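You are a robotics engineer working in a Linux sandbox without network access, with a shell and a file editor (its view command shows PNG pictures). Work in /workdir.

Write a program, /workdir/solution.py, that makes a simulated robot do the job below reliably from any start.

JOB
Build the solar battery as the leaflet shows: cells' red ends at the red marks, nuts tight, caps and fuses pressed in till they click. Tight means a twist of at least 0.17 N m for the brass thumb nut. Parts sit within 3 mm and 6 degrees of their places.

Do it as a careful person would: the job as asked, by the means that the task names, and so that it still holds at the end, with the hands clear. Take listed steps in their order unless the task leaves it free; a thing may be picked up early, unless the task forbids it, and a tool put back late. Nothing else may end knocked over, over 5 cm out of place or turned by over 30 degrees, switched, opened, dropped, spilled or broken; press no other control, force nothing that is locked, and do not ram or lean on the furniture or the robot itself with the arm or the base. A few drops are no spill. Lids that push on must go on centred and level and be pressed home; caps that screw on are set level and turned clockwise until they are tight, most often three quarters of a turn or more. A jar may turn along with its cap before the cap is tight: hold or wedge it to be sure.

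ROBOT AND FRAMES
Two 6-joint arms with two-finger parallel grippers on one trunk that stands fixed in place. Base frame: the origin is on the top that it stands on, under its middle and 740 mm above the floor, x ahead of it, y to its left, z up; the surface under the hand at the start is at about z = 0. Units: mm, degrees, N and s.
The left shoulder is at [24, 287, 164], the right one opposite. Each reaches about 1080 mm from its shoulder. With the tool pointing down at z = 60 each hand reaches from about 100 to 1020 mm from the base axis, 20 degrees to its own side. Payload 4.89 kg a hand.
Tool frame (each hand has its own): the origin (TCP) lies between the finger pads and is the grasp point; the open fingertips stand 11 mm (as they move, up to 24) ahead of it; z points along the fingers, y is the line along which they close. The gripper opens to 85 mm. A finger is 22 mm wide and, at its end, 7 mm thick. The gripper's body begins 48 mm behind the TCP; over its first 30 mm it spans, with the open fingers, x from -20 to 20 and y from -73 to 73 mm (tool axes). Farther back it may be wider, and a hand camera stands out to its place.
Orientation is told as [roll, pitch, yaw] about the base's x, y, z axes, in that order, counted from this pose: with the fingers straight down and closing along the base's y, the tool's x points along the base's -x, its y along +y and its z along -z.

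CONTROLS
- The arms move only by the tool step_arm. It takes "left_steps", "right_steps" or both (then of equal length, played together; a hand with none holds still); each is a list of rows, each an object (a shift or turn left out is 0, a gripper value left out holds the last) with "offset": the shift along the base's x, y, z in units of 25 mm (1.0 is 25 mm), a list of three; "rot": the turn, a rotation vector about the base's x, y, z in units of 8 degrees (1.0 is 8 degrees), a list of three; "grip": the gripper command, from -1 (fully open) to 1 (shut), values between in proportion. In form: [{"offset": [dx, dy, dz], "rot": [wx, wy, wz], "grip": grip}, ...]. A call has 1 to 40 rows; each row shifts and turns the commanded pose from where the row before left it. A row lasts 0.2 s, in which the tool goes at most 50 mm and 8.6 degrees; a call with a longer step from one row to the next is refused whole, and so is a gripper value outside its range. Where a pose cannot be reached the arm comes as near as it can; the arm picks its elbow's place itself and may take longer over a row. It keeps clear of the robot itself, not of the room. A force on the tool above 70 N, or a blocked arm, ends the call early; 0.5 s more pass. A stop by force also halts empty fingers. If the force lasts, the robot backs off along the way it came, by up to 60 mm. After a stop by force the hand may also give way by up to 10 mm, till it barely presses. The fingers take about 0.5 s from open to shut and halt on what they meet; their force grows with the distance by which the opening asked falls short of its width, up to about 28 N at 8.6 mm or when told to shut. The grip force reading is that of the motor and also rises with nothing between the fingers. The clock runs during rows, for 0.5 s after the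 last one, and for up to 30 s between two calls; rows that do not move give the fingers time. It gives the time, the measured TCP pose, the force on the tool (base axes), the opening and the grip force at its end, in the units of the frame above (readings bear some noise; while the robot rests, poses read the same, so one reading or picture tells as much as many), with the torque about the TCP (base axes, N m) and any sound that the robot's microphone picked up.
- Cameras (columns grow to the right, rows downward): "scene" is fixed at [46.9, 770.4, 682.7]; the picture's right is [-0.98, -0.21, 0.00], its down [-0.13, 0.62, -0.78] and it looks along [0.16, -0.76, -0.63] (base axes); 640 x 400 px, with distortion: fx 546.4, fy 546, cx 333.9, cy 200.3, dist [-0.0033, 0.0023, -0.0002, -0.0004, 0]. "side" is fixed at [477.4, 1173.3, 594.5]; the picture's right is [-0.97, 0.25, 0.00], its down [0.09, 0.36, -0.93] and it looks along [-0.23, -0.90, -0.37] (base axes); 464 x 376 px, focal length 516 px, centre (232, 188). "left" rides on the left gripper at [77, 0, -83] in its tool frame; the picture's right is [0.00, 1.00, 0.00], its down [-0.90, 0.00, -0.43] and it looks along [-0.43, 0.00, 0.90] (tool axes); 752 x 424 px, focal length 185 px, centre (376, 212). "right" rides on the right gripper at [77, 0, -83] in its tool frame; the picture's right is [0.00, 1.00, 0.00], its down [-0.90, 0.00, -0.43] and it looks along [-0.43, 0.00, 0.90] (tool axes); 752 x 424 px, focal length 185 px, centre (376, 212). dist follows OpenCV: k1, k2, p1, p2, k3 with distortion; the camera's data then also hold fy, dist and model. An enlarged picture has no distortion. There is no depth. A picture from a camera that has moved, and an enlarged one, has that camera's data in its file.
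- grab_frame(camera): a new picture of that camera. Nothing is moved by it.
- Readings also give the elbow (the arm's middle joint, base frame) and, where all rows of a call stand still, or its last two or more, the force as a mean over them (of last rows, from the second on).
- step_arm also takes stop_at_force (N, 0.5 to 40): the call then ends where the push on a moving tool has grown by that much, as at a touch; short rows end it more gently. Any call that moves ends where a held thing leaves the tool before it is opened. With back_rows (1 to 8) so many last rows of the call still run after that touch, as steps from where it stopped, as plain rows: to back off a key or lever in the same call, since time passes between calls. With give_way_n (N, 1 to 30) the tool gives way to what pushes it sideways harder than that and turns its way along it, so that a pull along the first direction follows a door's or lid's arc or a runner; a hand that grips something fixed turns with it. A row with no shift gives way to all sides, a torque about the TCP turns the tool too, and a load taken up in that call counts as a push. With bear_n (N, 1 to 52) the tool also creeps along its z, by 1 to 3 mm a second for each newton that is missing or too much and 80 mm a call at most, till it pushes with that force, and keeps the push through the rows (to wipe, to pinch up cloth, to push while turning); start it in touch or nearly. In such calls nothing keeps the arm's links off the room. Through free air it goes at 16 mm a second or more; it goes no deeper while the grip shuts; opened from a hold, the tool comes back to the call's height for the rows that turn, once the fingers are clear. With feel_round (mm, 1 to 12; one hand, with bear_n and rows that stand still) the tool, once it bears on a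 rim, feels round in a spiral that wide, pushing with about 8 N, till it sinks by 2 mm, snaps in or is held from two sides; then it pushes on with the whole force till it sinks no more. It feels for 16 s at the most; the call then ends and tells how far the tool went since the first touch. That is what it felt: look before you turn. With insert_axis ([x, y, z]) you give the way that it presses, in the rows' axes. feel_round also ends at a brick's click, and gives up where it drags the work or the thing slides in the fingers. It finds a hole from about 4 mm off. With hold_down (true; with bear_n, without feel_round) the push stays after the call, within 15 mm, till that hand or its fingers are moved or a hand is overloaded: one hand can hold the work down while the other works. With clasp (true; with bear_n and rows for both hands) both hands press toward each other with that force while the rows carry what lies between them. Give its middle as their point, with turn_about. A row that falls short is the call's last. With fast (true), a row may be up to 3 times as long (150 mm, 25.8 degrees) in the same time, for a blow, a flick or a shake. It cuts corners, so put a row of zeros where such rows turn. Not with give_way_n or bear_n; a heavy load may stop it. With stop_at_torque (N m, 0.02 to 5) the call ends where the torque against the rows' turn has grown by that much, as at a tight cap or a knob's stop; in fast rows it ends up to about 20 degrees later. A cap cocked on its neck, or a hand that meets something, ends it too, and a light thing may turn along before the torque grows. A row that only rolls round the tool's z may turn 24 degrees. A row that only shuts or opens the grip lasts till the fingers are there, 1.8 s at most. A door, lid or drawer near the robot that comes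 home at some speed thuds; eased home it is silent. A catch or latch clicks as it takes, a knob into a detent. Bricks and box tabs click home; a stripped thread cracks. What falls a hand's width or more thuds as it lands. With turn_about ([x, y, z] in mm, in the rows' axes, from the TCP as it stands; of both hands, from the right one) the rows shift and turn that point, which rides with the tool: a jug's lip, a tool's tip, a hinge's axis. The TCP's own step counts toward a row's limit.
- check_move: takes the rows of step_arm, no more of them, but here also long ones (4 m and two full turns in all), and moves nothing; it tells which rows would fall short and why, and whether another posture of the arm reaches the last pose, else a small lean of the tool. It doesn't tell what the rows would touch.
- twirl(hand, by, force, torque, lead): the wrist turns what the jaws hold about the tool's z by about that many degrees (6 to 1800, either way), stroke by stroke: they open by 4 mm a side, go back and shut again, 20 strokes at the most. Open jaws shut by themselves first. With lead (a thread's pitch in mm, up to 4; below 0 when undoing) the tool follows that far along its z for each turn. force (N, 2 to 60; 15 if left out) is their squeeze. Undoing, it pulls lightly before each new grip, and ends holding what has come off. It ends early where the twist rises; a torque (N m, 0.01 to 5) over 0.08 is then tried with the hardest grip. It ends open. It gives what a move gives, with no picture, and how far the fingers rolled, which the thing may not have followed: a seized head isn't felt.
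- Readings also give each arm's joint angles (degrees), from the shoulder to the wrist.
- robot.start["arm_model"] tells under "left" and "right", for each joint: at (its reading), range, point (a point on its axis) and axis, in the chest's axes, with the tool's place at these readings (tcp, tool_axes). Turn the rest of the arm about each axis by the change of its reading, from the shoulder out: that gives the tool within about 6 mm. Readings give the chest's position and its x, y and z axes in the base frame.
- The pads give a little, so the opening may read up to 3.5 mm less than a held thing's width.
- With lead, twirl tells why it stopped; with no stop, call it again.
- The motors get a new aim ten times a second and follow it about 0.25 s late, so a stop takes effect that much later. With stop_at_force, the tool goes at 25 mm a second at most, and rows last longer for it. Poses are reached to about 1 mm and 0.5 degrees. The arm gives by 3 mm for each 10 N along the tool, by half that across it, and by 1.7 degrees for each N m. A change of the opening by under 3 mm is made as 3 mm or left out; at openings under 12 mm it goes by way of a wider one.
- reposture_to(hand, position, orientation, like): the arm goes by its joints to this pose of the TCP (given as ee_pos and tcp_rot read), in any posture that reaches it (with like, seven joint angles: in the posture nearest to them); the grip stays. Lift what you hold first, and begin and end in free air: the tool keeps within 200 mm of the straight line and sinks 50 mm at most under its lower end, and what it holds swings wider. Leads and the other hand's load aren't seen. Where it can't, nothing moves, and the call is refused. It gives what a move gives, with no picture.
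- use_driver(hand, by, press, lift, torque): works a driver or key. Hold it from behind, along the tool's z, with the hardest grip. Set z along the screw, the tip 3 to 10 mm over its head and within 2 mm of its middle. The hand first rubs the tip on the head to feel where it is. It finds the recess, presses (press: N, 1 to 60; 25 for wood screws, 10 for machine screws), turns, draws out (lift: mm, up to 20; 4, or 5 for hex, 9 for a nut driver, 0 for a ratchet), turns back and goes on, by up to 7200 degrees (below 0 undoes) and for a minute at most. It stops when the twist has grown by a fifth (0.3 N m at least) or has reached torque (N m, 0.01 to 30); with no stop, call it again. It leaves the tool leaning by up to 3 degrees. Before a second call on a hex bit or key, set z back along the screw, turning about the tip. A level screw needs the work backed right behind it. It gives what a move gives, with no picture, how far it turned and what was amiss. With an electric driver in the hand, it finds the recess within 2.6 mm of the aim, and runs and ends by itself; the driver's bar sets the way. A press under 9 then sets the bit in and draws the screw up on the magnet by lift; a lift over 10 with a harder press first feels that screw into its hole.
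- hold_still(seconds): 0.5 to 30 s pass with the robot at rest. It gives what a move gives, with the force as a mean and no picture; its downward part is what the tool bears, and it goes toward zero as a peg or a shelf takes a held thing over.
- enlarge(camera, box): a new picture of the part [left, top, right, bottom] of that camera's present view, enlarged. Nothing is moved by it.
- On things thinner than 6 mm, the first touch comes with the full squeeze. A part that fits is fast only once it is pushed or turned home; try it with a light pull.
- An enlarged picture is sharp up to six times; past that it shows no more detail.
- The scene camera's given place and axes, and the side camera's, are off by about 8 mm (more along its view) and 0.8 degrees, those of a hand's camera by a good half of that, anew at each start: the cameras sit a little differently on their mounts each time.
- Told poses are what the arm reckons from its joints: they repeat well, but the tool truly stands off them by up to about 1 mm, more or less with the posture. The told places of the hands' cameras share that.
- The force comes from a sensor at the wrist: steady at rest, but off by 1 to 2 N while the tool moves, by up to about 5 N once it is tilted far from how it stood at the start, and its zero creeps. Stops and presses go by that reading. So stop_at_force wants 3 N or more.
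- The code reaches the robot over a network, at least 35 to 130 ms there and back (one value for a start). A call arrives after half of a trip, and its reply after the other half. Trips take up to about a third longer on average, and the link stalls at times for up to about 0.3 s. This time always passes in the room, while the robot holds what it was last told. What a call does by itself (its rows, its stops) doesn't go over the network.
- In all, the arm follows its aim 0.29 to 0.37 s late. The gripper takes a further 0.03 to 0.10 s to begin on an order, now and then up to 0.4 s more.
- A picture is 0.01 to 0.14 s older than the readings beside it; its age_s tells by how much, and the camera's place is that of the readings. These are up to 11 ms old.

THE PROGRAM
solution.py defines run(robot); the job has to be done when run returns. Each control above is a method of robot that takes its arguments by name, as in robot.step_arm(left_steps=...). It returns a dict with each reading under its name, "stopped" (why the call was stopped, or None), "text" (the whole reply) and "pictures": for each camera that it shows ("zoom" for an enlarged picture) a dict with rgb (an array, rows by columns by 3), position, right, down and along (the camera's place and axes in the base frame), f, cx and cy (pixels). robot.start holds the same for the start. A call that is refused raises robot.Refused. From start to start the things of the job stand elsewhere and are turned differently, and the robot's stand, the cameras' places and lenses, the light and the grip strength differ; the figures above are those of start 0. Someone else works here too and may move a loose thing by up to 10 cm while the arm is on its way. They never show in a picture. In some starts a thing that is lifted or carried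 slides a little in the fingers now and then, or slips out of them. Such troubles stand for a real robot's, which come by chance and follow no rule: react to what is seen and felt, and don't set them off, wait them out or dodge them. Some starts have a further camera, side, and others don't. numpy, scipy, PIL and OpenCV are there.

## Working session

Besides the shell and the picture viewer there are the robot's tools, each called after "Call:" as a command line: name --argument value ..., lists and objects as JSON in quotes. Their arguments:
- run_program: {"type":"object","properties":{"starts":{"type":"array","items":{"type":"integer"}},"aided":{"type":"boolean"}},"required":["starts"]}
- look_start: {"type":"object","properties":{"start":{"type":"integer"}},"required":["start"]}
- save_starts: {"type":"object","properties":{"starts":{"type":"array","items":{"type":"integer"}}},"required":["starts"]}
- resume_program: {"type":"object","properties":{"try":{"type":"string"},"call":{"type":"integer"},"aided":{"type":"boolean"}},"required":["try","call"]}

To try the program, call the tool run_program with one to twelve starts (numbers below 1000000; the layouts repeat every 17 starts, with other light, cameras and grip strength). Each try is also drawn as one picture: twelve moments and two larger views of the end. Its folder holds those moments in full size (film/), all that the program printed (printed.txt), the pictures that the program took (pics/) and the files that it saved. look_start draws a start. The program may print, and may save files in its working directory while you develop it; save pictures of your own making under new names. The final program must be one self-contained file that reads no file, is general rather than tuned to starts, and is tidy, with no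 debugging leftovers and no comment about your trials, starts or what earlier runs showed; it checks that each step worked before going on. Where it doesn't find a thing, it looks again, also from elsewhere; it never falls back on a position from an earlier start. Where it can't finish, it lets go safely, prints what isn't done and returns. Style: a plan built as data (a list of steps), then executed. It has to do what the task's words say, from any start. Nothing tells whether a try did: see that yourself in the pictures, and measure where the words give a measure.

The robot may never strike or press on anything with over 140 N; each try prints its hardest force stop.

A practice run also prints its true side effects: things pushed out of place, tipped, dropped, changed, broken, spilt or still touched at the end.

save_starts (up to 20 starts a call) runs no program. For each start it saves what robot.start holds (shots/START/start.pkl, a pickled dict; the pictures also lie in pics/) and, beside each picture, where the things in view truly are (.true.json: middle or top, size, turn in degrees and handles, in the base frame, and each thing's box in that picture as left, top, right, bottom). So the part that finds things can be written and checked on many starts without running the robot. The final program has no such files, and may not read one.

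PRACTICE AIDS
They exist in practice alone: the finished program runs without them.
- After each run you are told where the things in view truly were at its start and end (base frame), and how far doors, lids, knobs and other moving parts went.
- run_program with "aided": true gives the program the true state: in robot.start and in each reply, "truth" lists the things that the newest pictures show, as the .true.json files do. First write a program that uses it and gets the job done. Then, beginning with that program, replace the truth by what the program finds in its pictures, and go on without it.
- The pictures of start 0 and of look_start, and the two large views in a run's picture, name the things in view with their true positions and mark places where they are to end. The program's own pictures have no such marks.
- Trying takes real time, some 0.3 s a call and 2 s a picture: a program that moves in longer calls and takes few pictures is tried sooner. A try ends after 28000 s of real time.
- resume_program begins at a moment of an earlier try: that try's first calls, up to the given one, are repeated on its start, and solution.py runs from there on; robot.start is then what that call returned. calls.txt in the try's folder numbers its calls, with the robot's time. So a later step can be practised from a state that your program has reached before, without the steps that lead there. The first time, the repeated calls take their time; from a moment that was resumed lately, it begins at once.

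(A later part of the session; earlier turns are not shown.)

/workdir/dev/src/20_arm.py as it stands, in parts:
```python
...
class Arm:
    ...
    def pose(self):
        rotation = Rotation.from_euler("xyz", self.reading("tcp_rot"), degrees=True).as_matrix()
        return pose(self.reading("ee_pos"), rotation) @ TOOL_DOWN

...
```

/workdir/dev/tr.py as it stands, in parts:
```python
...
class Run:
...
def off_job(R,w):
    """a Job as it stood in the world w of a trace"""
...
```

```bash
cd /workdir; cat dev/src/40_room.py
```

```text
# ---------------------------------------------------------------- room to move

class Relief:
    """The height of things over a patch of the table, also when they are thickened by some margins."""

    def __init__(self, things, low, high, pitch, margins):
        self.low, self.pitch = np.array(low[:2], float), pitch
        self.shape = np.ceil((np.array(high[:2]) - self.low) / pitch).astype(int)
        heights = np.zeros(self.shape, np.float32)
        for thing in things:
            back = inverse(thing.pose)
            for solid in thing.part.solids:
                cells = self.cells(apply(thing.pose, solid.corners))
                (x0, y0), (x1, y1) = cells.min(0), cells.max(0) + 1
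                if solid.half[2] > PAINT and x1 - x0 > 1 and y1 - y0 > 1:
                    places = np.moveaxis(np.mgrid[x0:x1, y0:y1, :1][..., 0], 0, -1) * pitch + [*self.low, 500]
                    drop = cast([solid], apply(back, places), np.broadcast_to(-back[:3, 2], places.shape))[0]
                    heights[x0:x1, y0:y1] = np.maximum(heights[x0:x1, y0:y1], 500 - drop)
        sizes = [2 * round(margin / pitch) + 1 for margin in margins]
        self.levels = [cv2.dilate(heights, cv2.getStructuringElement(cv2.MORPH_ELLIPSE, (size, size))) for size in sizes]

    def cells(self, points):
        return np.clip(np.rint((points[..., :2] - self.low) / self.pitch).astype(int), 0, self.shape - 1)

    def headroom(self, points):
        """For each margin, how far the points lie above the things."""
        cells = self.cells(points)
        flat = cells[..., 0] * self.shape[1] + cells[..., 1]
        return np.array([points[..., 2] - level.ravel()[flat] for level in self.levels])


class Table:
    """What a survey shows besides the parts: where the table is bare, the trays and the leaflet."""
    PITCH = 4

    def __init__(self, views):
        self.grid = np.moveaxis(np.mgrid[0:700:self.PITCH, -1100:1300:self.PITCH, 6:7][..., 0], 0, -1).astype(float)
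        self.elbow_room = self.PITCH * cv2.distanceTransform(self.seen(views, "table", (1, 1)), cv2.DIST_L2, 3)
        self.fixtures, self.back = [], 560
        for patch in self.patches(self.seen(views, "wood", (5, 5)), 8000):
            (x, y), (length, width), angle = cv2.minAreaRect(patch.astype(np.float32))
            rims = [box("any", (5, width + 2, 10.5), side * (length - 3) / 2) for side in (-1, 1)]
            rims += [box("any", (length + 2, 5, 10.5), 0, side * (width - 3) / 2) for side in (-1, 1)]
            self.fixtures.append(Thing(Part("tray", [box("any", (length, width, 6))] + rims), shift(x, y) @ turn(Z, angle)))
        strips = self.patches(self.seen(views, "paper", (1, 70)) * (self.grid[..., 0] > 450), 1000)
        for patch in sorted(strips, key=lambda strip: strip[:, 0].min())[:1]:
            self.back = patch[:, 0].min()
            sheet = Part("leaflet", [box("any", (300, np.ptp(patch[:, 1]) + 20, 8), 150, 0, -4)])
            self.fixtures.append(Thing(sheet, shift(self.back, (patch[:, 1].min() + patch[:, 1].max()) / 2) @ turn(Y, -50)))

    def seen(self, views, colour, least):
        """Where some view shows the colour, in patches of at least that many cells each way."""
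        mask = np.uint8(np.max([view.likeness_at(self.grid, colour) > 0.5 for view in views], 0))
        mask = cv2.morphologyEx(mask, cv2.MORPH_CLOSE, np.ones((3, 3)))
        return cv2.morphologyEx(mask, cv2.MORPH_OPEN, np.ones(least))

    def patches(self, mask, least_area):
        _, labels, stats, _ = cv2.connectedComponentsWithStats(np.uint8(mask))
        areas = stats[1:, cv2.CC_STAT_AREA] * self.PITCH ** 2
        return [self.grid[labels == index + 1][:, :2] for index in np.argsort(-areas) if areas[index] > least_area]

    def free_spots(self, thing, others, goal):
        """Places, some way apart, where the thing would have the bare table to itself, each with a cost."""
        spots, room = self.grid[::5, ::5].reshape(-1, 3) * [1, 1, 0], self.elbow_room[::5, ::5].ravel()
        for other in others:
            local = apply(inverse(other.pose), spots + other.centre * Z) - other.part.centre
            apart = norm(np.maximum(abs(local) - np.ptp(other.part.corners, axis=0) / 2, 0))
            room = np.minimum(room, apart - 0.4 * other.corners[:, 2].max())
        room, away = room - thing.part.radius, norm(spots - thing.centre)
        usable = (spots[:, 0] > 100) & (spots[:, 0] < self.back - 20) & (room > 15) & (away > 50)
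        costs = np.maximum(50 - room, 0) / 25 + away / 800 + norm(spots - goal) / 250
        chosen = []
        for index in np.flatnonzero(usable)[np.argsort(costs[usable])]:
            if len(chosen) < 10 and all(norm(spots[index] - place) > 90 for place, _ in chosen):
                chosen.append((spots[index], costs[index]))
        return chosen


class Room:
    """Where the arms may go: clear of themselves, the walls and the fixed cameras. While one works, the other stands aside."""
    STANDS = ((65, 380), (95, 300), (45, 330), (30, 400), (15, 400), (0, 400), (-15, 400))
    UNDER_SHOULDER = ((150, 165, 195, 225), (70, 88, 112, 999))

    def __init__(self, robot, arms):
        self.arms = arms
        self.cameras = np.array([picture["position"] for name, picture in robot.start["pictures"].items()
                                 if name in ("scene", "side")])
        self.sides = (min(arms[1].pose[1, 3] - 470, -520), max(arms[0].pose[1, 3] + 250, 900))
        self.stands = {}
        self.mind([])

    def mind(self, things):
        """Notes how far each arm may swing outward before its shoulder meets one of the things, and where it can stand aside."""
        points = np.vstack([0 * X] + [apply(thing.pose, solid_edges(solid, 999 * X, 10)[0])
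                                      for thing in things for solid in thing.part.solids])
        for arm in self.arms:
            out = (points - arm.root)[:, :2] * [1, arm.side]
            out = out[points[:, 2] > np.interp(norm(out), *self.UNDER_SHOULDER)]
            arm.most_swing = 60 + np.degrees(np.arctan2(out[:, 1], out[:, 0])).min(initial=180)
            stands = np.array([shift(*arm.root[:2]) @ turn(Z, arm.side * swing) @ shift(reach, -arm.side * arm.wrist_offset, 270)
                               @ turn(Z, -arm.side * swing / 2) @ TOOL_DOWN for swing, reach in self.STANDS])
            free = arm.posture(stands)[2] & (self.leeway(arm, arm.balls(stands)) >= 5)
            self.stands[arm] = stands[free][:3] if free.any() else stands[-1:]

    def other(self, arm):
        return self.arms[arm is self.arms[0]]

    def leeway(self, arm, balls):
        """For each pose, how far the arm is from coming too near itself or the room."""
        limb, radii = balls[:, LIMB], BALL_RADII[LIMB]
        return np.min([gaps(balls, balls, HAND, TRUNK) - 20,
                       (limb[..., 1] - radii).min(1) - self.sides[0], self.sides[1] - (limb[..., 1] + radii).max(1),
                       730 - (limb[..., 0] + radii).max(1),
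                       (norm(limb[..., :2] - [-40, 0]) - radii).min(1) - 35,
                       (norm(limb[:, :, None] - self.cameras).min(2) - radii).min(1) - 70], 0)

    def passing(self, arm, balls):
        """For each stand of the other arm and each pose, how far the arm is from coming too near it."""
        other = self.other(arm)
        return np.array([gaps(balls, stand, OUTER) - 28 for stand in other.balls(self.stands[other])])

    def strain(self, arm, tools):
        """A cost for each tool pose: small where the arm is at ease, infinite where it can't or mustn't be."""
        angles, corners, in_reach = arm.posture(tools)
        balls = arm.balls(tools)
        room = np.minimum(self.leeway(arm, balls), self.passing(arm, balls).max(0))
        cost = (np.clip(1 - room / 30, 0, 1) + np.clip(3 - room / 2, 0, 3) + np.clip(abs(angles[:, 3]) - 140, 0, 30) / 60
                + np.clip(norm(corners[:, -1] - arm.root) - 680, 0, 200) / 150)
        for tool, penalty in arm.shunned:
            along = (norm(tools[:, :3, 3] - tool[:3, 3]) < 20) & (angle_between(tools[:, :3, 2], tool[:3, 2]) < 10)
            cost += np.where(along, np.where(angle_between(tools[:, :3, 0], tool[:3, 0]) < 25, penalty, min(penalty / 5, 2)), 0)
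        return np.where(in_reach & (room > 0), cost, np.inf)

    def way(self, arm, start, end):
        """Poses that lead from start to end, if need be by a bow round the arm's own column or away from the wall."""
        direct = arm.path(start, end)
        middle = direct[len(direct) // 2 - 1]
        outward = unit((middle[:3, 3] - arm.root) * [1, 1, 0])
        vias = [shift(*bow * outward) @ middle for bow in (0, -60, 60, -130, 130, -220)]
        ways = np.array([arm.path(start, via, 6) + arm.path(via, end, 6) for via in vias])
        return ways[np.isinf(self.strain(arm, ways.reshape(-1, 4, 4))).reshape(len(ways), -1).sum(1).argmin()]

    def stand_for(self, arm, tools):
        """The stand at which the other arm leaves the most room for these poses."""
        other = self.other(arm)
        room = np.minimum(self.passing(arm, arm.balls(np.array(tools))).min(1), 25)
        return self.stands[other][np.argmax(room + [4 * other.is_at(stand) for stand in self.stands[other]])]


# ---------------------------------------------------------------- choosing grips

def tip_height(tools, openings):
    """The height of the fingertips' lowest corner at each tool pose."""
    across, closing, along, height = np.moveaxis(tools[..., 2, :], -1, 0)
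    return height + fingertip(openings) * along - 11 * abs(across) - (openings / 2 + 7) * abs(closing)


@functools.lru_cache(None)
def grips_of(part):
    """Ways to hold a part: the tool's poses in the part's frame, the widths, and costs for the poorer holds."""
    grips = []
    for number, pinch in enumerate(part.pinches):
        faces, closing = pinch.faces, np.eye(3)[pinch.axis]
        width, area = 2 * faces.half[pinch.axis], 4 * faces.half.prod() / faces.half[pinch.axis]
        face = np.insert(list(itertools.product(np.linspace(-0.95, 0.95, 20), repeat=2)), pinch.axis, 0, 1) * faces.half
        face[:, 1] *= 0.2 if faces.round else 1
        pads = np.array(list(itertools.product((-11, 0, 11), (-width / 2 - 3, width / 2 + 3), (1, -8, -16))))
        turns = [(turn(Z, spin), np.eye(4)) for spin in range(0, 360, 15)] if faces.round else \
            [(np.eye(4), turn(Z, spin)) for spin in (0, 180)]
        pitch = 2 if faces.round or area > 500 else 1
        for slant in range(0, 360, 15):
            along = apply(turn(closing, slant), -X if pinch.axis == 2 else -Z)
            axes, extent = np.c_[np.cross(closing, along), closing, along], abs(along) @ faces.half
            offsets = np.arange(-10, 11, 2.5 * pitch) if slant % 90 else [0]
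            depths = np.arange(4.5, np.clip(2 * extent - 1.9, 7, 17), pitch)
            tips = np.array([(offset, 0, depth - extent) for offset in offsets for depth in depths])
            relative = face @ axes - tips[:, None]
            held = (relative[..., 2] < 0) & (abs(relative[..., 0]) < 11)
            hold = held.mean(1) * area
            costs = (3 * np.maximum(1 - hold / min(0.7 * area, 300), 0) + 0.3 * number
                     + abs(held @ face @ axes[:, 0]) / np.maximum(held.sum(1), 1) / 8)
            points = faces.centre + (tips[:, None] + pads) @ axes.T
            free = ((part.corners - faces.centre) @ along).min() > tips[:, 2] - 48
            for solid in part.solids:
                free &= (abs(points - solid.centre) > solid.half).any(2).all(1)
            for index in np.flatnonzero(free & (hold > min(45, 0.4 * area))):
                tool = pose(faces.centre + axes @ (tips[index] - fingertip(width) * Z), axes)
                grips += [(before @ tool @ after, width, costs[index]) for before, after in turns]
    return tuple(np.array(each) for each in zip(*grips))


def rough_grips(thing):
    """Ways to seize a thing by its outline from any side, just to move it; in the form that grips_of gives."""
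    outline = apply(thing.pose, np.vstack([solid_edges(solid, 999 * X, 2)[0] for solid in thing.part.solids]))
    bottom, top = outline[:, 2].min(), outline[:, 2].max()
    middle = apply(thing.pose, thing.part.pinches[0].faces.centre)
    pad = np.array([(x, 0, -back) for x in range(-11, 12, 2) for back in range(20)])
    grips = []
    for yaw, lean, depth, offset in itertools.product(range(0, 360, 15), range(-45, 46, 15), (7, 11, 16), (0, -5, 5)):
        tool = turn(Z, yaw) @ turn(Y, lean) @ TOOL_DOWN
        points = apply(tool, pad)
        rise = max(top - depth, bottom + 2) - points[:, 2].min()
        held = points[points[:, 2] + rise < top]
        if len(held) > 10:
            tool = shift(*(middle - held.mean(0) + offset * apply(turn(Z, yaw), X))[:2], rise) @ tool
            local = apply(inverse(tool), outline)
            between = local[(abs(local[:, 0]) < 13) & (local[:, 2] < 2), 1]
            if len(between):
                width = min(3 * np.ceil(np.ptp(between) / 3), 99)
                tool = tool @ shift(0, (between.min() + between.max()) / 2, -fingertip(width))
                grips.append((inverse(thing.pose) @ tool, width, width / 20 + abs(offset) / 8 + 30 / len(held)))
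    return tuple(np.array(each) for each in zip(*grips))


@functools.lru_cache(None)
def hand_points(opening):
    solids = gripper(opening).solids
    return np.vstack([solid_edges(solid, 999 * X, 5)[0] for solid in solids] + [gripper(opening).corners])


def leans(tools):
    return angle_between(tools[..., :3, 2], -Z)


@dataclass
class Carry:
    """How a thing is taken and where it goes.

    grip: the tool's pose in the thing's frame. staged: it goes to the table. rough: it is held by its outline.
    """
    cost: float
    arm: Arm
    grip: np.ndarray
    width: float
    opening: float
    target: np.ndarray = None
    staged: bool = False
    rough: bool = False


class Surroundings:
    """The things that a hand has to keep clear of, and what it costs to be among them."""
    STEEPEST = 62
    RELEASE = 5

    def __init__(self, room, things):
        self.room, self.things = room, things
        self.coarse = Relief(things, (-100, -1200), (900, 1400), 6, (45,))
        self.top = 22 + max([100] + [thing.corners[:, 2].max() for thing in things if thing.part.name != "leaflet"])

    def close_up(self, point):
        return Relief(self.things, point - 260, point + 260, 1, (1.4, 3, 7))

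    def lifted(self, tools, load=None):
        """The tool poses raised, if need be, until the hand and its load (points in the tool's frame) clear everything."""
        points = np.vstack([gripper(30).corners] + ([] if load is None else [load]))
        points = points @ np.swapaxes(tools[:, :3, :3], 1, 2) + tools[:, None, :3, 3]
        tools = tools.copy()
        tools[:, 2, 3] += np.maximum(np.maximum(self.top - points[..., 2], 10 - self.coarse.headroom(points)[0]).max(1), 0)
        return tools

    def arm_cost(self, arm, tools, load=None):
        cost = np.maximum(self.room.strain(arm, tools), self.room.strain(arm, self.lifted(tools, load)))
        wrist_room = self.coarse.headroom(arm.balls(tools)[:, WRIST])[0] - BALL_RADII[WRIST]
        return np.where((wrist_room.min(1) > 0) & (leans(tools) < self.STEEPEST), cost + np.interp(leans(tools), (0, 45, 60), (0, 1.8, 4)), np.inf)

    @staticmethod
    def hand_cost(relief, tools, openings):
        points = np.vstack([hand_points(round(opening)) for opening in openings])
        touches = np.hstack([relief.headroom(points @ np.swapaxes(some[:, :3, :3], 1, 2) + some[:, None, :3, 3]).min(-1) < 1
                             for some in np.array_split(tools, 1 + len(tools) // 100)])
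        return np.where(touches[0], np.inf, 0.9 * touches[1] + 0.4 * touches[2])

    def takes(self, thing, arms, grips, widths, costs):
        """Ways to take the thing with these grips, the cheapest first."""
        tools, floor = thing.pose @ grips, np.clip(thing.corners[:, 2].min(), 0, 6)
        usable = np.flatnonzero((leans(tools) < self.STEEPEST) & (abs(tools[:, 2, 1]) < 0.35)
                                & (tip_height(tools, widths) > floor + 1) & (widths < 80))
        relief = self.close_up(thing.centre)
        found = []
        for width in set(widths[usable]):
            some = usable[widths[usable] == width]
            by_arm = [self.arm_cost(arm, tools[some]) + costs[some] + 0.1 * abs(tools[some, 2, 1]) * 57 for arm in arms]
            worth_it = np.argsort(np.min(by_arm, 0))[:min(600, np.isfinite(np.min(by_arm, 0)).sum())]
            if not len(worth_it):
                continue
            openings = [min(width + extra, 85) for extra in (16, 8)]
            by_opening = np.array([self.hand_cost(relief, tools[some[worth_it]], (width, opening)) + extra_cost
                                   for opening, extra_cost in zip(openings, (0, 0.5))])
            for arm, arm_costs in zip(arms, by_arm):
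                found += [Carry(cost, arm, grips[index], width, openings[choice]) for cost, index, choice
                          in zip(arm_costs[worth_it] + by_opening.min(0), some[worth_it], by_opening.argmin(0))
                          if np.isfinite(cost)]
        return sorted(found, key=lambda carry: carry.cost)

    def with_target(self, part, carry, targets, relief, extra=0.0):
        """The carry with the cheapest of the targets."""
        tools = targets @ carry.grip
        costs = self.arm_cost(carry.arm, tools, apply(inverse(carry.grip), part.corners)) + extra
        costs = costs + abs(carry.arm.posture(tools)[0][:, 3]) / 900
        near = np.argsort(costs)[:24]
        costs = costs[near] + self.hand_cost(relief, tools[near], (carry.width + self.RELEASE,))
        return dataclasses.replace(carry, cost=carry.cost + costs.min(), target=targets[near[costs.argmin()]])

    def to_seat(self, thing, seat, arms):
        """The cheapest way to carry the thing straight to its seat, or None."""
        targets, relief = seat @ turns_of(thing.part), self.close_up(seat[:3, 3])
        grips, widths, costs = grips_of(thing.part)
        suit = (leans(grips) < self.STEEPEST) & (abs(grips[:, 2, 1]) < 0.1) & (tip_height(grips, widths) > 1)
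        takes = self.takes(thing, arms, grips[suit], widths[suit], costs[suit])
        best = None
        for arm in arms:
            for carry in [each for each in takes if each.arm is arm][:40]:
                if best is None or carry.cost < best.cost - 0.15:
                    carry = self.with_target(thing.part, carry, targets, relief)
                    best = carry if carry.cost < (best.cost if best else np.inf) else best
        return best

    def awkwardness(self, frames):
        """For poses of a thing on the table, what it would cost to take it from the side of its top."""
        top = frames[0, :3, 2] * [1, 1, 0]
        lean = shift(z=25) @ turn(np.cross(Z, top), 45) @ turn(Z, np.degrees(np.arctan2(top[1], top[0])))
        tools = frames @ pose(rotation=frames[0, :3, :3].T) @ lean
        return np.min([self.arm_cost(arm, tools @ turn(Z, spin) @ TOOL_DOWN)
                       for arm in self.room.arms for spin in (0, 180)], 0).clip(0, 8)

    def to_table(self, thing, ways, rest, spots):
        """Ways to take the thing with one of these grips and set it down in that pose on one of the spots, cheapest first."""
        rests = rest @ turns_of(thing.part)

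        def rest_for(grips, widths):
            """The pose that suits each grip, raised if the fingertips would else be in the table."""
            frames = rests[np.argmin(grips[:, :3, 2] @ rests[:, 2, :3].T, -1)]
            drops = np.maximum(1.5 - tip_height(frames @ grips, widths), 0)
            frames[:, 2, 3] += drops
            return frames, drops

        grips, widths, costs = ways
        frames, drops = rest_for(grips, widths)
        suit = (leans(frames @ grips) < self.STEEPEST) & (abs((frames @ grips)[:, 2, 1]) < 0.35) & (drops < 6)
        takes = self.takes(thing, self.room.arms, grips[suit], widths[suit], (costs + drops / 3)[suit])
        takes = [carry for arm in self.room.arms for carry in [each for each in takes if each.arm is arm][:2]]
        carries = []
        for place, extra in spots if takes else ():
            relief = Relief(self.things, place - 200, place + 200, 3, (3, 6, 12))
            places = np.array([shift(*place) @ turn(Z, spin) for spin in range(0, 360, 30)])
            extra = extra + self.awkwardness(places @ rest) / 2
            carries.append(min((self.with_target(thing.part, carry, places @ rest_for(carry.grip[None], carry.width)[0], relief, extra)
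                                for carry in takes), key=lambda carry: carry.cost))
        return sorted((dataclasses.replace(carry, staged=True) for carry in carries if np.isfinite(carry.cost)),
                      key=lambda carry: carry.cost)
```

```bash
cd /workdir; cat dev/src/00_head.py dev/src/10_parts.py; cat dev/tr.py
```

```text
"""Builds the solar battery: cells, clamp bar, busbars, thumb nuts, caps, fuses and guard.

Lengths are in mm, angles in degrees, poses are 4 x 4 matrices in the robot's base frame.
Parts are found by fitting solid models to the pictures of the two hand cameras.
"""
import contextlib
import dataclasses
import functools
import itertools
from dataclasses import dataclass

import cv2
import numpy as np
from scipy.spatial.transform import Rotation

X, Y, Z = np.eye(3)
TOOL_DOWN = np.diag([-1.0, 1.0, -1.0, 1.0])


class Trouble(Exception):
    """An attempt went wrong in a way that a fresh look and another attempt may mend."""


# ---------------------------------------------------------------- geometry

def pose(position=(0, 0, 0), rotation=None):
    result = np.eye(4)
    result[:3, 3] = position
    if rotation is not None:
        result[:3, :3] = rotation
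    return result


def shift(x=0.0, y=0.0, z=0.0):
    return pose((x, y, z))


def turn(axis, degrees):
    return pose(rotation=cv2.Rodrigues(np.radians(degrees) * np.asarray(axis, float))[0])


def inverse(frame):
    return pose(-frame[:3, 3] @ frame[:3, :3], frame[:3, :3].T)


def apply(frame, points):
    return np.asarray(points, float) @ frame[:3, :3].T + frame[:3, 3]


def moved(frame, step):
    """The frame shifted by step[:3] and turned about its own origin by the rotation vector step[3:]."""
    return pose(frame[:3, 3] + step[:3], turn(step[3:], 1)[:3, :3] @ frame[:3, :3])


def step_between(start, end):
    rotation = Rotation.from_matrix(end[:3, :3] @ start[:3, :3].T)
    return np.r_[end[:3, 3] - start[:3, 3], rotation.as_rotvec(degrees=True)]


def norm(vectors):
    return np.linalg.norm(vectors, axis=-1)


def unit(vectors):
    return vectors / np.maximum(norm(vectors), 1e-9)[..., None]


def angle_between(a, b):
    return np.degrees(np.arccos(np.clip(np.sum(unit(a) * unit(b), axis=-1), -1, 1)))

# ---------------------------------------------------------------- the parts

@dataclass
class Solid:
    """A box, or an upright cylinder, of one colour. bevel: the radius to which its edges are rounded."""
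    colour: str
    centre: np.ndarray
    half: np.ndarray
    round: bool = False
    bevel: float = 0.0

    @property
    def corners(self):
        if self.round:
            spin = np.radians(np.arange(0, 360, 30))
            outline = np.c_[np.cos(spin), np.sin(spin)]
        else:
            outline = np.array([(1, 1), (1, -1), (-1, -1), (-1, 1)])
        return self.centre + self.half * np.array([(x, y, z) for x, y in outline for z in (-1, 1)])


def box(colour, size, x=0, y=0, bottom=0, bevel=0):
    return Solid(colour, np.array([x, y, bottom + size[2] / 2]), np.array(size) / 2, False, bevel)


def disc(colour, diameter, height, x=0, y=0, bottom=0):
    return Solid(colour, np.array([x, y, bottom + height / 2]), np.array([diameter, diameter, height]) / 2, True)


@dataclass
class Pinch:
    """Two opposite faces by which a part can be held: those of this box across this axis of the part."""
    faces: Solid
    axis: int


@dataclass(eq=False)
class Part:
    """A kind of part, upright in its own frame.

    spots: patches of colour that give it away in a picture, each with its middle.
    symmetry: how many turns about z leave it looking the same.
    rests: the part's axes that may point up when it lies loose, the handier ones first.
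    """
    name: str
    solids: list
    spots: list = ()
    symmetry: int = 1
    rests: tuple = (Z,)
    pinches: tuple = ()

    def __post_init__(self):
        self.corners = np.vstack([solid.corners for solid in self.solids])
        self.centre = (self.corners.min(0) + self.corners.max(0)) / 2
        self.radius = norm(self.corners - self.centre).max()


@dataclass(eq=False)
class Thing:
    """A part in its place. support: the share of its edges that the last pictures bore out; weight: how many they were."""
    part: Part
    pose: np.ndarray
    support: float = 0.0
    weight: float = 0.0

    @property
    def tilt(self):
        return angle_between(self.pose[:3, 2], Z)

    @property
    def rest(self):
        """The number of the part's rest that comes nearest to how it lies."""
        return np.argmax((self.pose[2, :3] @ turns_of(self.part)[:, :3, :3] @ np.transpose(self.part.rests)).max(0))

    @property
    def centre(self):
        return apply(self.pose, self.part.centre)

    @property
    def corners(self):
        return apply(self.pose, self.part.corners)


@functools.lru_cache(None)
def turns_of(part):
    """The turns that leave the part looking the same."""
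    return np.array([turn(Z, spin) for spin in np.arange(0, 360, 360 / part.symmetry)])


PAINT = 0.1
ROUND = 24


def end_block(colour, sign):
    x = 109 * sign
    return [box(colour, (42, 116, 12), x, 0, 72), box("grey", (46, 124, 36), 111 * sign, 0, 36),
            disc("brass", 18, 4, 104 * sign, 33 * sign, 84), disc("brass", 5.8, 13.3, 104 * sign, 33 * sign, 88),
            disc("any", 5, 11, 104 * sign, 0, 84), box("black", (23, 3.7, PAINT), x, -36 * sign, 84)]


def terminal(colour, sign):
    return [box(colour, (31, 32.5, 0.8), 0, 32.2 * sign, 75.2), disc("steel", 18, 3, 0, 33 * sign, 76),
            disc("any", 5.8, 11.3, 0, 33 * sign, 79)]


def busbar(colour):
    sleeve, strip = box(colour, (24, 19, 10), bevel=2), box("copper", (70, 18, 2.5))
    holes = [disc("any", 7.2, PAINT, x, 0, 2.5) for x in (-26, 26)]
    return Part(f"{colour} busbar", [sleeve, strip] + holes,
                [(colour, (0, 0, 6)), ("copper", (23, 0, 1))], 2, (Z, Y, -Z),
                (Pinch(sleeve, 1), Pinch(sleeve, 2), Pinch(box(colour, (24, 19, 7), bottom=3), 0), Pinch(strip, 0)))


def cap(colour):
    body = disc(colour, 20, 17.5)
    return Part(f"{colour} cap", [body, disc("any", 7, PAINT, bottom=-PAINT)], [(colour, (0, 0, 10))], ROUND, (Z, Y, -Z),
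                (Pinch(body, 0),))


def fuse(colour):
    body = box(colour, (28, 9, 22), bevel=1.7)
    return Part(f"{colour} fuse", [body, box("steel", (22, 3, 7.5), bottom=-7.5), box("steel", (19, 1, 3.5), bottom=-11)], [(colour, (0, 0, 11))], 2,
                (Y, X, Z, -Z), (Pinch(body, 1), Pinch(body, 0)))


BASE = Part("base", end_block("red", -1) + end_block("black", 1) + [box("grey", (268, 124, 36))]
            + [box("any", (35.2, 101.2, PAINT), x, 0, 36) for x in (-52, 0, 52)]
            + [box("red", (34, 11.4, PAINT), x, y, 36) for x, y in ((-52, -56.3), (0, 56.3), (52, -56.3))],
            [("red", (-109, 0, 84))])
CELL_CASE = box("blue", (34, 100, 75.2), bevel=2)
CELL = Part("cell", [CELL_CASE] + terminal("red", -1) + terminal("black", 1),
            [("red", (0, -32, 76)), ("blue", (0, 0, 38))], 1, (Z, Y, -Y, X, -X),
            (Pinch(box("blue", (34, 60, 40), bottom=36), 0), Pinch(box("blue", (34, 30, 76)), 2)))
BAR = Part("clamp bar", [box("any", (226, 18, 10 - PAINT)), box("white", (226, 18, PAINT), bottom=10 - PAINT)]
           + [disc("any", 6.6, PAINT, x, 0, 10) for x in (-104, 104)],
           [("white", (0, 0, 10))], 2, (Z,), (Pinch(box("any", (30, 18, 10)), 1),))
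NUT_HEAD, NUT_COLLAR = disc("brass", 23.2, 8.5, bottom=9.5), disc("brass", 13, 9.5)
NUT = Part("thumb nut", [NUT_HEAD, NUT_COLLAR, disc("any", 7, PAINT, bottom=18)],
           [("brass", (0, 0, 12))], ROUND, (Z, Y, -Z), (Pinch(NUT_HEAD, 0), Pinch(NUT_COLLAR, 0)))
GUARD_HANDLE = box("black", (60, 16, 19), bottom=50, bevel=2.5)
GUARD = Part("guard", [GUARD_HANDLE, box("clear", (268, 124, 50))], [("black", (0, 0, 60))], 2, (Z,),
             (Pinch(GUARD_HANDLE, 1),))
RED_BUSBAR, ORANGE_BUSBAR, BLACK_BUSBAR = busbar("red"), busbar("orange"), busbar("black")
RED_CAP, BLACK_CAP = cap("red"), cap("black")
GREEN_FUSE, YELLOW_FUSE = fuse("green"), fuse("yellow")
FAMILIES = ((GUARD, BAR, CELL), (RED_BUSBAR, ORANGE_BUSBAR, BLACK_BUSBAR), (NUT, RED_CAP, BLACK_CAP, GREEN_FUSE, YELLOW_FUSE))


def fingertip(opening):
    """How far ahead of the TCP the fingertips stand."""
    return np.sqrt(57.5 ** 2 - (opening / 2 - 5.6) ** 2) - 33


@functools.lru_cache(None)
def gripper(opening):
    tip, gap = fingertip(opening), opening / 2
    solids = [box("any", (40, 126 + opening / 4, 36), 0, 0, -84), disc("any", 80, 70, 0, 0, -150),
              box("any", (26, 34, 46), -44, 0, -124), box("any", (50, 46, 54), 75, 0, -122)]
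    for sign in (-1, 1):
        solids += [box("any", (22, 7, 37), 0, sign * (gap + 3.5), tip - 37),
                   box("any", (15, 6, 30.5), 0, sign * (gap + 10), tip - 37),
                   box("any", (28, 14, 15), 0, sign * (gap + 14), tip - 37),
                   box("any", (40, 33, 24), 0, sign * (gap + 15.5), tip - 57),
                   box("any", (40, 30, 20), 0, sign * (39 + opening / 4), -54)]
    return Part("gripper", solids)


# ---------------------------------------------------------------- the plan

@dataclass(eq=False)
class Step:
    """A part and its seat in the base's frame.

    entry: how far above its seat the part first meets the base. let_go: the height under which it has surely gone in.
    finish: what is done to it then. aside: how far to the side the part is held, for the camera to see its seat.
    """
    label: str
    part: Part
    seat: np.ndarray
    entry: float
    let_go: float = 5.0
    finish: str = ""
    aside: float = 0.0


PLAN = [
    Step("first cell", CELL, shift(-52, 0, 9), 27),
    Step("middle cell", CELL, shift(0, 0, 9) @ turn(Z, 180), 27),
    Step("last cell", CELL, shift(52, 0, 9), 27),
    Step("clamp bar", BAR, shift(0, 0, 84), 11),
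    Step("red busbar", RED_BUSBAR, shift(-78, -33, 88), 14),
    Step("first orange busbar", ORANGE_BUSBAR, shift(-26, 33, 88), 12),
    Step("second orange busbar", ORANGE_BUSBAR, shift(26, -33, 88), 12),
    Step("black busbar", BLACK_BUSBAR, shift(78, 33, 88), 14),
    *[Step(f"nut {number + 1}", NUT, shift(x, y, 90.3), 9.7, 7.2, "tighten")
      for number, (x, y) in enumerate(itertools.product((-52, 0, 52), (-33, 33)))],
    Step("red cap", RED_CAP, shift(-104, -33, 91.2), 10.8, 5, "press"),
    Step("black cap", BLACK_CAP, shift(104, 33, 91.2), 10.8, 5, "press"),
    Step("green fuse", GREEN_FUSE, shift(-109, 36, 84), 12, 8, "press"),
    Step("yellow fuse", YELLOW_FUSE, shift(109, -36, 84), 12, 8, "press"),
    Step("guard", GUARD, shift(0, 0, 71.2), 13, 3, aside=150),
]

"""load traces: R=Run('014_start0'); R.view(i); R.world(i) -> assembly, loose"""
from dv import *
PARTS={p.name:p for p in sum(FAMILIES,(BASE,))}
class FakeRobot: pass
class OffArm(Arm): pose=None; width=85
def off_arm(h,start):
    r=FakeRobot(); r.start=pickle.load(open(f'/workdir/shots/{start%17}/start.pkl','rb')); a=Arm(r,h); p=a.pose; a.__class__=OffArm; a.pose=p; return a
class Run:
    def __init__(s,name):
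        s.dir='/workdir/runs/'+name; d=pickle.load(open(s.dir+'/trace.pkl','rb')); s.V,s.E=d['views'],d['events']
        s.files=sorted(glob.glob(s.dir+'/pics/*_zoom.png'),key=lambda f:int(f.split('/')[-1].split('_')[0]))[-len(s.V):]
        w=s.E[-1][1]; s.arms={}
        for h in('left','right'): a=s.arms[h]=off_arm(h,int(name.split('start')[1].split('_')[0])); a.mount=w['mounts'][h]; a.table_colour=w['colours'][h]
    def view(s,i):
        d=s.V[i]; a=s.arms[d['hand']]; a.pose=d['tool']; a.width=d['width']
        v=View(a,dict(rgb=np.ascontiguousarray(cv2.imread(s.files[i])[...,::-1]),f=d['f'],cx=d['cx'],cy=d['cy'])); v.by=d['by']; return v
    def things(s,w):
        A=([Thing(BASE,w['base'])] if w['base'] is not None else [])+[Thing(PARTS[n],p) for _,n,p in w['mounted']]
        return A,[Thing(PARTS[n],p,q) for n,p,q in w['loose']]
    def before(s,i): return s.things(s.V[i]['world'])
    def after(s,i):
        return s.things(next((w for n,w in s.E if w['nviews']>i),s.E[-1][1]))
def show(R,idx,cols=2,k=1,over=True,out='/workdir/view/m.png',scale=1):
    ims=[]
    for i in idx:
        v=R.view(i); A,L=R.after(i); ims.append(draw(v,A+L if over else [],k))
    mont(ims,cols,out,scale,[f'{i} {R.V[i]["by"]} {R.V[i]["hand"]}' for i in idx])
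def off_job(R,w):
    """a Job as it stood in the world w of a trace"""
    r=FakeRobot(); r.start=pickle.load(open(f'/workdir/shots/{int(R.dir.split("start")[-1].split("_")[0])%17}/start.pkl','rb')); j=Job(r)
    for a in j.arms: a.mount=w['mounts'][a.name]; a.table_colour=w['colours'][a.name]
    A,j.loose=R.things(w); j.base=A[0]; j.mounted={next(s for s in PLAN if s.label==l):t for (l,_,_),t in zip(w['mounted'],A[1:])}
    V=[]
    for i,v in enumerate(R.V):
        if v['by']!='sweep': break
        V.append(R.view(i))
    j.table=Table(V); j.room.sides=w['sides']; j.room.mind(A); return j
if __name__=='__main__':
    a=sys.argv; show(Run(a[1]),[int(i) for i in a[2].split(',')],int(a[3]),1,len(a)<6,scale=float(a[4]) if len(a)>4 else 1)
```

```bash
cd /workdir/dev; python3 tr.py 023_start131 127,128,129,130 2 0.8 no; python3 - <<'E'
from tr import *
R=Run('023_start131'); j=off_job(R,R.V[128]['world']); print(j.table.back,[(t.part.name,t.pose[:3,3].round(),t.part.solids[0].half) for t in j.table.fixtures])
E
```

```text
536.0 [('tray', array([366., 246.,   0.]), array([134., 154.,   3.])), ('tray', array([ 366., -298.,    0.]), array([ 70., 154.,   3.])), ('tray', array([484., 170.,   0.]), array([62., 36.,  3.])), ('leaflet', array([536., -86.,   0.]), array([150., 224.,   4.]))]
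```

View /workdir/view/m.png

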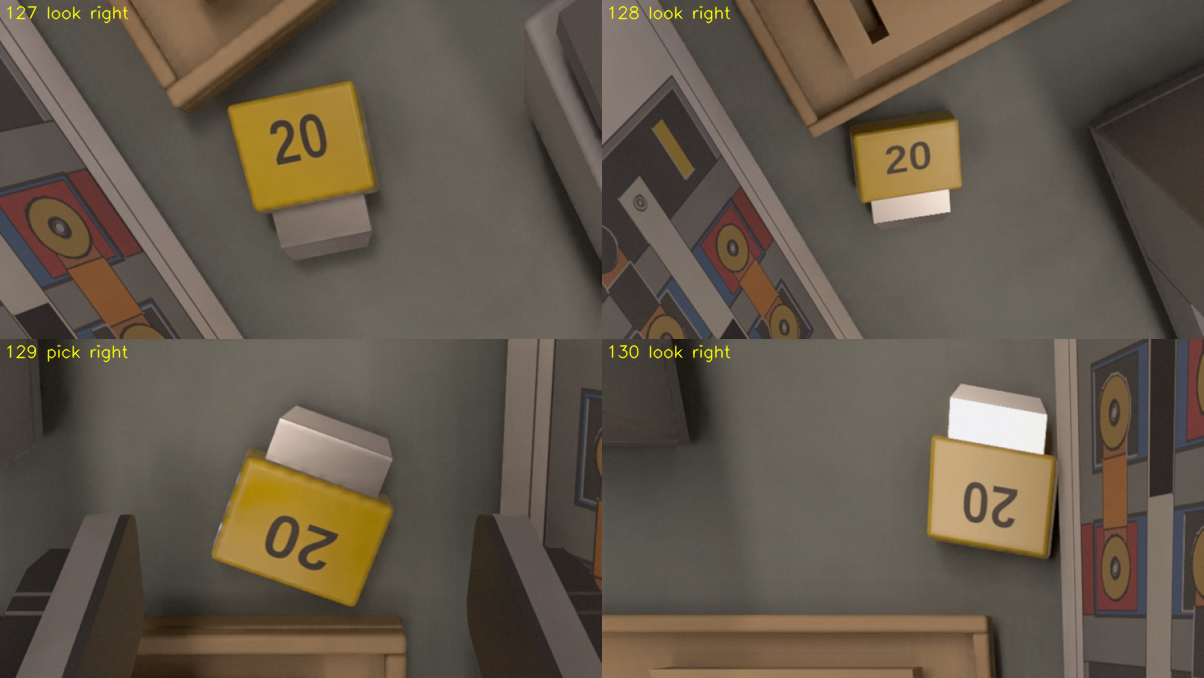

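```bash
cd /workdir; for s in 121 123 127 133 134; do echo "#### $s"; grep -B3 -A6 'left the tool' runs/023_start$s/trace.txt | grep -v '  line_up\|== \|! attempt\|choose' | cut -c1-175; done | head -120
```

```text
#### 121
[c89 v27]      l step_ 9 {'stop_at_force': 6} [449.1,164.5,91.] [0.4,0.,-0.2] F [0.5,0.4,0.7] w 50.40
[c90 v27]      l step_ 1  [449.,164.5,91.1] [0.3,-0.1,-0.1] F [-1.1,0.6,1.7] w 34.00
[c90 v27]   picked cell(449.3,164.8,51.3 t0 y-90 q0.85) w 34.00
[c91 v27]      l step_ 6  [449.,164.5,197.1] [0.2,-0.3,-0.2] F [0.,-0.6,-0.3] w 0.00 stopped in row 6 (left hand): the held thing left the tool; the commanded pose is now the 
[c91 v27]   ! line_up what was held has slipped out
[c92 v27]      l step_ 1  [449.,164.5,197.2] [0.2,-0.3,-0.2] F [0.2,-0.8,-0.2] w 38.80
[c94 v27]      l step_ 12  [490.,68.9,164.8] [0.,0.2,-90.] F [-0.3,1.1,0.4] w 84.80
[c97 v28]      l step_ 12  [408.6,163.1,164.4] [0.1,0.,-90.] F [1.4,0.,0.2] w 84.80
--
[c105 v30]      l step_ 6  [448.3,166.3,208.5] [-0.1,-0.1,0.] F [0.3,0.4,-5.2] w 34.00
[c107 v30]      l step_ 12  [284.5,-74.2,208.3] [0.1,-0.1,90.] F [0.7,0.9,-5.2] w 34.00
[c109 v31]      l step_ 11  [285.4,-74.7,181.3] [0.,0.,90.] F [0.5,0.6,1.2] w 0.00 heard: thud stopped in row 4 (left hand): the held thing left the tool; the commanded pose i
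[c110 v31]      l step_ 1  [285.3,-74.7,181.] [0.,0.,90.] F [0.6,0.6,1.6] w 38.80
[c112 v31]      l step_ 24  [325.7,-170.6,164.7] [0.2,0.1,-90.1] F [0.3,0.4,0.2] w 84.80
[c115 v32]      l step_ 12  [244.9,-76.3,164.7] [-0.2,0.,-90.] F [0.6,0.7,-0.4] w 84.80
[c116 v33]   inspect cell(285.6,-75.0,48.2 t0 y0 q0.75) -> cell(285.3,-76.1,54.0 t0 y0 q0.76) cpu0.8
--
[c270 v68]      r step_ 1  [325.4,154.8,34.3] [0.3,-0.1,-0.2] F [-0.3,0.3,0.3] w 18.80
[c270 v68]   picked orange busbar(325.2,154.6,11.0 t0 y-0 q0.83) w 18.80
[c271 v68]      r step_ 6  [325.1,154.5,152.5] [0.3,-0.1,-0.2] F [0.9,0.9,-1.] w 18.80
[c273 v68]      r step_ 12  [362.3,40.8,152.3] [0.5,-0.1,0.3] F [-0.3,1.,0.2] w 0.00 heard: thud stopped in row 6 (right hand): the held thing left the tool; the commanded pos
[c273 v68]   ! line_up what was held has slipped out
[c274 v68]      r step_ 1  [362.4,40.7,152.3] [0.4,-0.1,0.3] F [-0.6,1.,0.2] w 24.00
[c276 v68]      r step_ 24  [341.9,-707.8,270.1] [0.2,0.1,-32.3] F [1.1,0.1,-0.1] w 24.00
[c278 v68]      l step_ 24  [410.9,-58.9,164.5] [0.,0.1,-90.1] F [0.4,1.,0.3] w 85.20
--
[c340 v83]      l step_ 1  [234.1,362.7,37.8] [0.3,-15.4,154.6] F [-0.4,1.3,1.] w 22.40
[c340 v83]   picked thumb nut(225.2,366.9,15.1 t1 y-11 q0.80) w 22.40
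[c341 v83]      l step_ 6  [234.4,362.5,154.9] [0.1,-15.7,154.6] F [0.3,0.9,-0.5] w 22.40
[c343 v83]      l step_ 36  [290.9,313.7,157.] [7.9,-7.2,103.8] F [0.1,1.2,0.8] w 0.00 heard: thud stopped in row 7 (left hand): the held thing left the tool; the commanded po
[c343 v83]   ! line_up what was held has slipped out
[c344 v83]      l step_ 1  [290.8,313.7,157.] [7.9,-7.2,103.7] F [0.3,1.3,0.9] w 28.10
[c346 v83]      l step_ 12  [342.2,707.9,269.6] [-0.3,0.,32.6] F [1.2,0.9,0.3] w 28.10
[c348 v83]      r step_ 12  [324.6,-375.,154.8] [0.2,0.,-89.8] F [0.4,0.4,-0.7] w 85.20
--
[c747 v152]      r step_ 1  [120.8,40.8,28.1] [1.,-28.3,90.7] F [1.3,-0.4,-0.7] w 29.10
[c747 v152]   picked yellow fuse(119.5,59.4,5.2 t89 y1 q0.88) w 29.10
[c748 v152]      r step_ 7  [120.9,41.,158.9] [1.1,-28.3,90.7] F [0.2,-0.4,-1.3] w 29.10
[c750 v152]      r step_ 24  [201.4,21.3,165.2] [23.5,-17.7,49.2] F [1.,0.1,-1.7] w 0.00 heard: thud stopped in row 6 (right hand): the held thing left the tool; the commanded
[c750 v152]   ! line_up what was held has slipped out
[c751 v152]      r step_ 1  [201.6,21.3,165.1] [23.5,-17.7,49.2] F [1.,0.3,-1.7] w 32.80
[c753 v152]      r step_ 24  [341.7,-707.8,270.6] [0.1,0.2,-32.4] F [0.1,0.9,-1.8] w 32.80
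[c755 v152]      l step_ 24  [248.7,-59.6,164.5] [-0.2,0.4,-89.9] F [-0.4,0.5,0.4] w 85.20
#### 123
[c550 v114]      l step_ 10 {'stop_at_force': 4} [397.1,-6.,124.3] [-0.2,45.5,-93.1] F [1.4,-1.1,0.3] w 22.90 stopped in row 6 (left hand): FORCE; the commanded pose now lies 
[c551 v114]      l step_ 10 {'bear_n': 15, 'give_way_n': 3} [396.9,-6.,123.7] [0.2,46.8,-92.9] F [-0.5,-3.,14.6] w 22.90
[c552 v114]      l step_ 1  [396.8,-5.8,125.1] [-0.3,45.8,-93.3] F [2.5,-7.3,-13.4] w 22.40
[c553 v114]      l step_ 2  [396.9,-4.5,160.1] [-0.3,46.4,-93.3] F [0.7,-0.7,-0.7] w 0.00 stopped in row 2 (left hand): the held thing left the tool; the commanded pose is now
[c553 v114]   ! line_up what was held has slipped out
[c554 v114]      l step_ 1  [396.9,-4.5,160.2] [-0.3,46.4,-93.3] F [1.1,-0.8,-0.7] w 27.90
[c556 v114]      l step_ 24  [342.1,706.8,270.2] [-0.1,-0.2,32.3] F [1.1,-0.5,0.8] w 27.90
[c558 v114]      r step_ 27  [405.5,123.,153.5] [0.,0.1,59.5] F [0.5,0.3,0.4] w 85.10
#### 127
[c207 v57]      l step_ 5 {'stop_at_force': 6} [402.2,-313.3,33.] [-0.2,30.,44.8] F [0.8,-0.5,0.4] w 44.70
[c208 v57]      l step_ 1  [403.7,-314.,39.9] [-0.5,30.3,44.1] F [1.,-1.3,13.8] w 21.60
[c208 v57]   picked clamp bar(402.7,-320.0,10.6 t2 y6 q0.89) w 21.60
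[c209 v57]      l step_ 7  [402.4,-312.9,81.5] [-0.3,30.,44.8] F [0.2,-0.3,0.2] w 0.00 stopped in row 3 (left hand): the held thing left the tool; the commanded pose is now th
[c210 v57]      l step_ 1  [402.4,-312.9,81.8] [-0.2,30.,44.8] F [0.1,-0.3,0.2] w 26.90
[c211 v57]      l step_ 4  [402.4,-312.8,149.9] [-0.2,30.,44.8] F [0.3,-0.6,-0.1] w 26.90
[c213 v57]      l step_ 33  [341.9,708.2,269.1] [0.,0.,32.7] F [0.4,-0.5,-0.2] w 26.90
[c215 v57]      r step_ 12  [503.3,-269.2,155.8] [-0.1,-0.1,-0.2] F [-0.1,-0.4,-0.2] w 85.30
#### 133
[c93 v27]      l step_ 6  [449.9,475.,206.1] [0.,-0.1,0.] F [-0.2,-0.2,-6.] w 34.00
[c95 v27]      l step_ 14  [389.9,141.7,205.9] [0.,-0.1,0.] F [-0.3,-0.5,-4.4] w 34.00
[c97 v28]      l step_ 10  [391.,142.3,155.2] [0.,-0.1,0.] F [0.,-0.7,0.3] w 0.00 heard: thud stopped in row 7 (left hand): the held thing left the tool; the commanded pose is
[c98 v28]      l step_ 1  [391.,142.2,155.] [0.,-0.1,0.] F [0.3,-0.9,0.5] w 38.90
[c100 v28]      l step_ 12  [348.9,230.2,170.8] [-0.2,0.,90.1] F [0.1,-0.5,0.6] w 85.10
[c103 v29]      l step_ 12  [431.3,136.1,170.6] [0.3,0.,90.] F [-0.4,0.3,0.4] w 85.10
[c106 v30]      l step_ 12  [338.1,234.7,225.7] [0.2,0.1,90.] F [-0.4,-0.9,0.1] w 85.10
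#### 134
[c89 v27]      l step_ 9 {'stop_at_force': 6} [450.2,325.1,90.8] [-0.1,0.1,0.1] F [0.5,0.1,0.] w 50.40
[c90 v27]      l step_ 1  [450.2,324.3,90.9] [0.3,0.1,0.1] F [-0.5,-0.1,0.6] w 34.00
[c90 v27]   picked cell(450.0,325.0,51.2 t0 y-90 q0.88) w 34.00
[c91 v27]      l step_ 6  [450.2,324.2,168.1] [0.2,-0.3,0.1] F [0.2,0.1,-0.1] w 0.00 stopped in row 5 (left hand): the held thing left the tool; the commanded pose is now the 
[c91 v27]   ! line_up what was held has slipped out
[c92 v27]      l step_ 1  [450.1,324.2,167.9] [0.2,-0.3,0.1] F [0.6,-0.2,-0.4] w 38.90
[c94 v27]      l step_ 12  [484.6,234.4,159.1] [0.,0.,-90.] F [0.2,0.4,-0.1] w 84.90
[c97 v28]      l step_ 12  [403.6,328.3,159.8] [0.1,-0.1,-90.] F [0.6,-0.6,0.2] w 84.90
--
[c155 v42]      l step_ 9 {'stop_at_force': 6} [449.5,164.8,88.6] [0.,0.,-0.1] F [0.3,0.,0.] w 50.40
[c156 v42]      l step_ 1  [449.4,164.8,88.8] [-0.1,-0.1,-0.1] F [-0.8,0.5,0.7] w 34.00
[c156 v42]   picked cell(450.1,165.1,51.3 t0 y-90 q0.88) w 34.00
[c157 v42]      l step_ 6  [449.4,164.9,166.6] [-0.2,-0.1,-0.1] F [0.1,0.2,-0.3] w 23.70 stopped in row 5 (left hand): the held thing left the tool; the commanded pose is now 
[c157 v42]   ! line_up what was held has slipped out
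[c158 v42]      l step_ 1  [449.4,164.9,166.1] [-0.2,-0.1,-0.1] F [0.3,0.1,-0.2] w 38.90
[c160 v42]      l step_ 12  [484.9,74.6,159.5] [0.,0.2,-90.] F [0.6,0.2,0.1] w 85.10
[c163 v43]      l step_ 12  [403.5,169.2,159.6] [0.1,0.1,-89.8] F [1.1,-0.1,-0.1] w 85.10
--
[c454 v100]      r step_ 1  [240.3,-259.8,41.4] [0.5,-1.9,137.1] F [0.7,0.4,0.2] w 23.90
[c454 v100]   picked thumb nut(240.2,-260.0,15.2 t2 y17 q0.79) w 23.90
[c455 v100]      r step_ 7  [240.2,-260.2,165.6] [0.5,-1.9,137.1] F [0.8,0.1,-0.7] w 23.90
[c457 v100]      r step_ 24  [270.,-243.1,166.1] [1.5,-1.1,121.3] F [0.,0.9,0.3] w 0.00 heard: thud stopped in row 4 (right hand): the held thing left the tool; the commanded 
[c457 v100]   ! line_up what was held has slipped out
[c458 v100]      r step_ 1  [270.1,-243.2,165.8] [1.5,-1.1,121.3] F [-0.2,1.,0.1] w 28.10
[c460 v100]      r step_ 36  [318.7,-336.,162.2] [-0.2,-0.1,-90.] F [0.,1.1,-0.3] w 85.10
[c463 v101]      r step_ 12  [221.5,-224.1,162.5] [-0.1,-0.1,-90.] F [0.7,0.7,0.1] w 85.10
```

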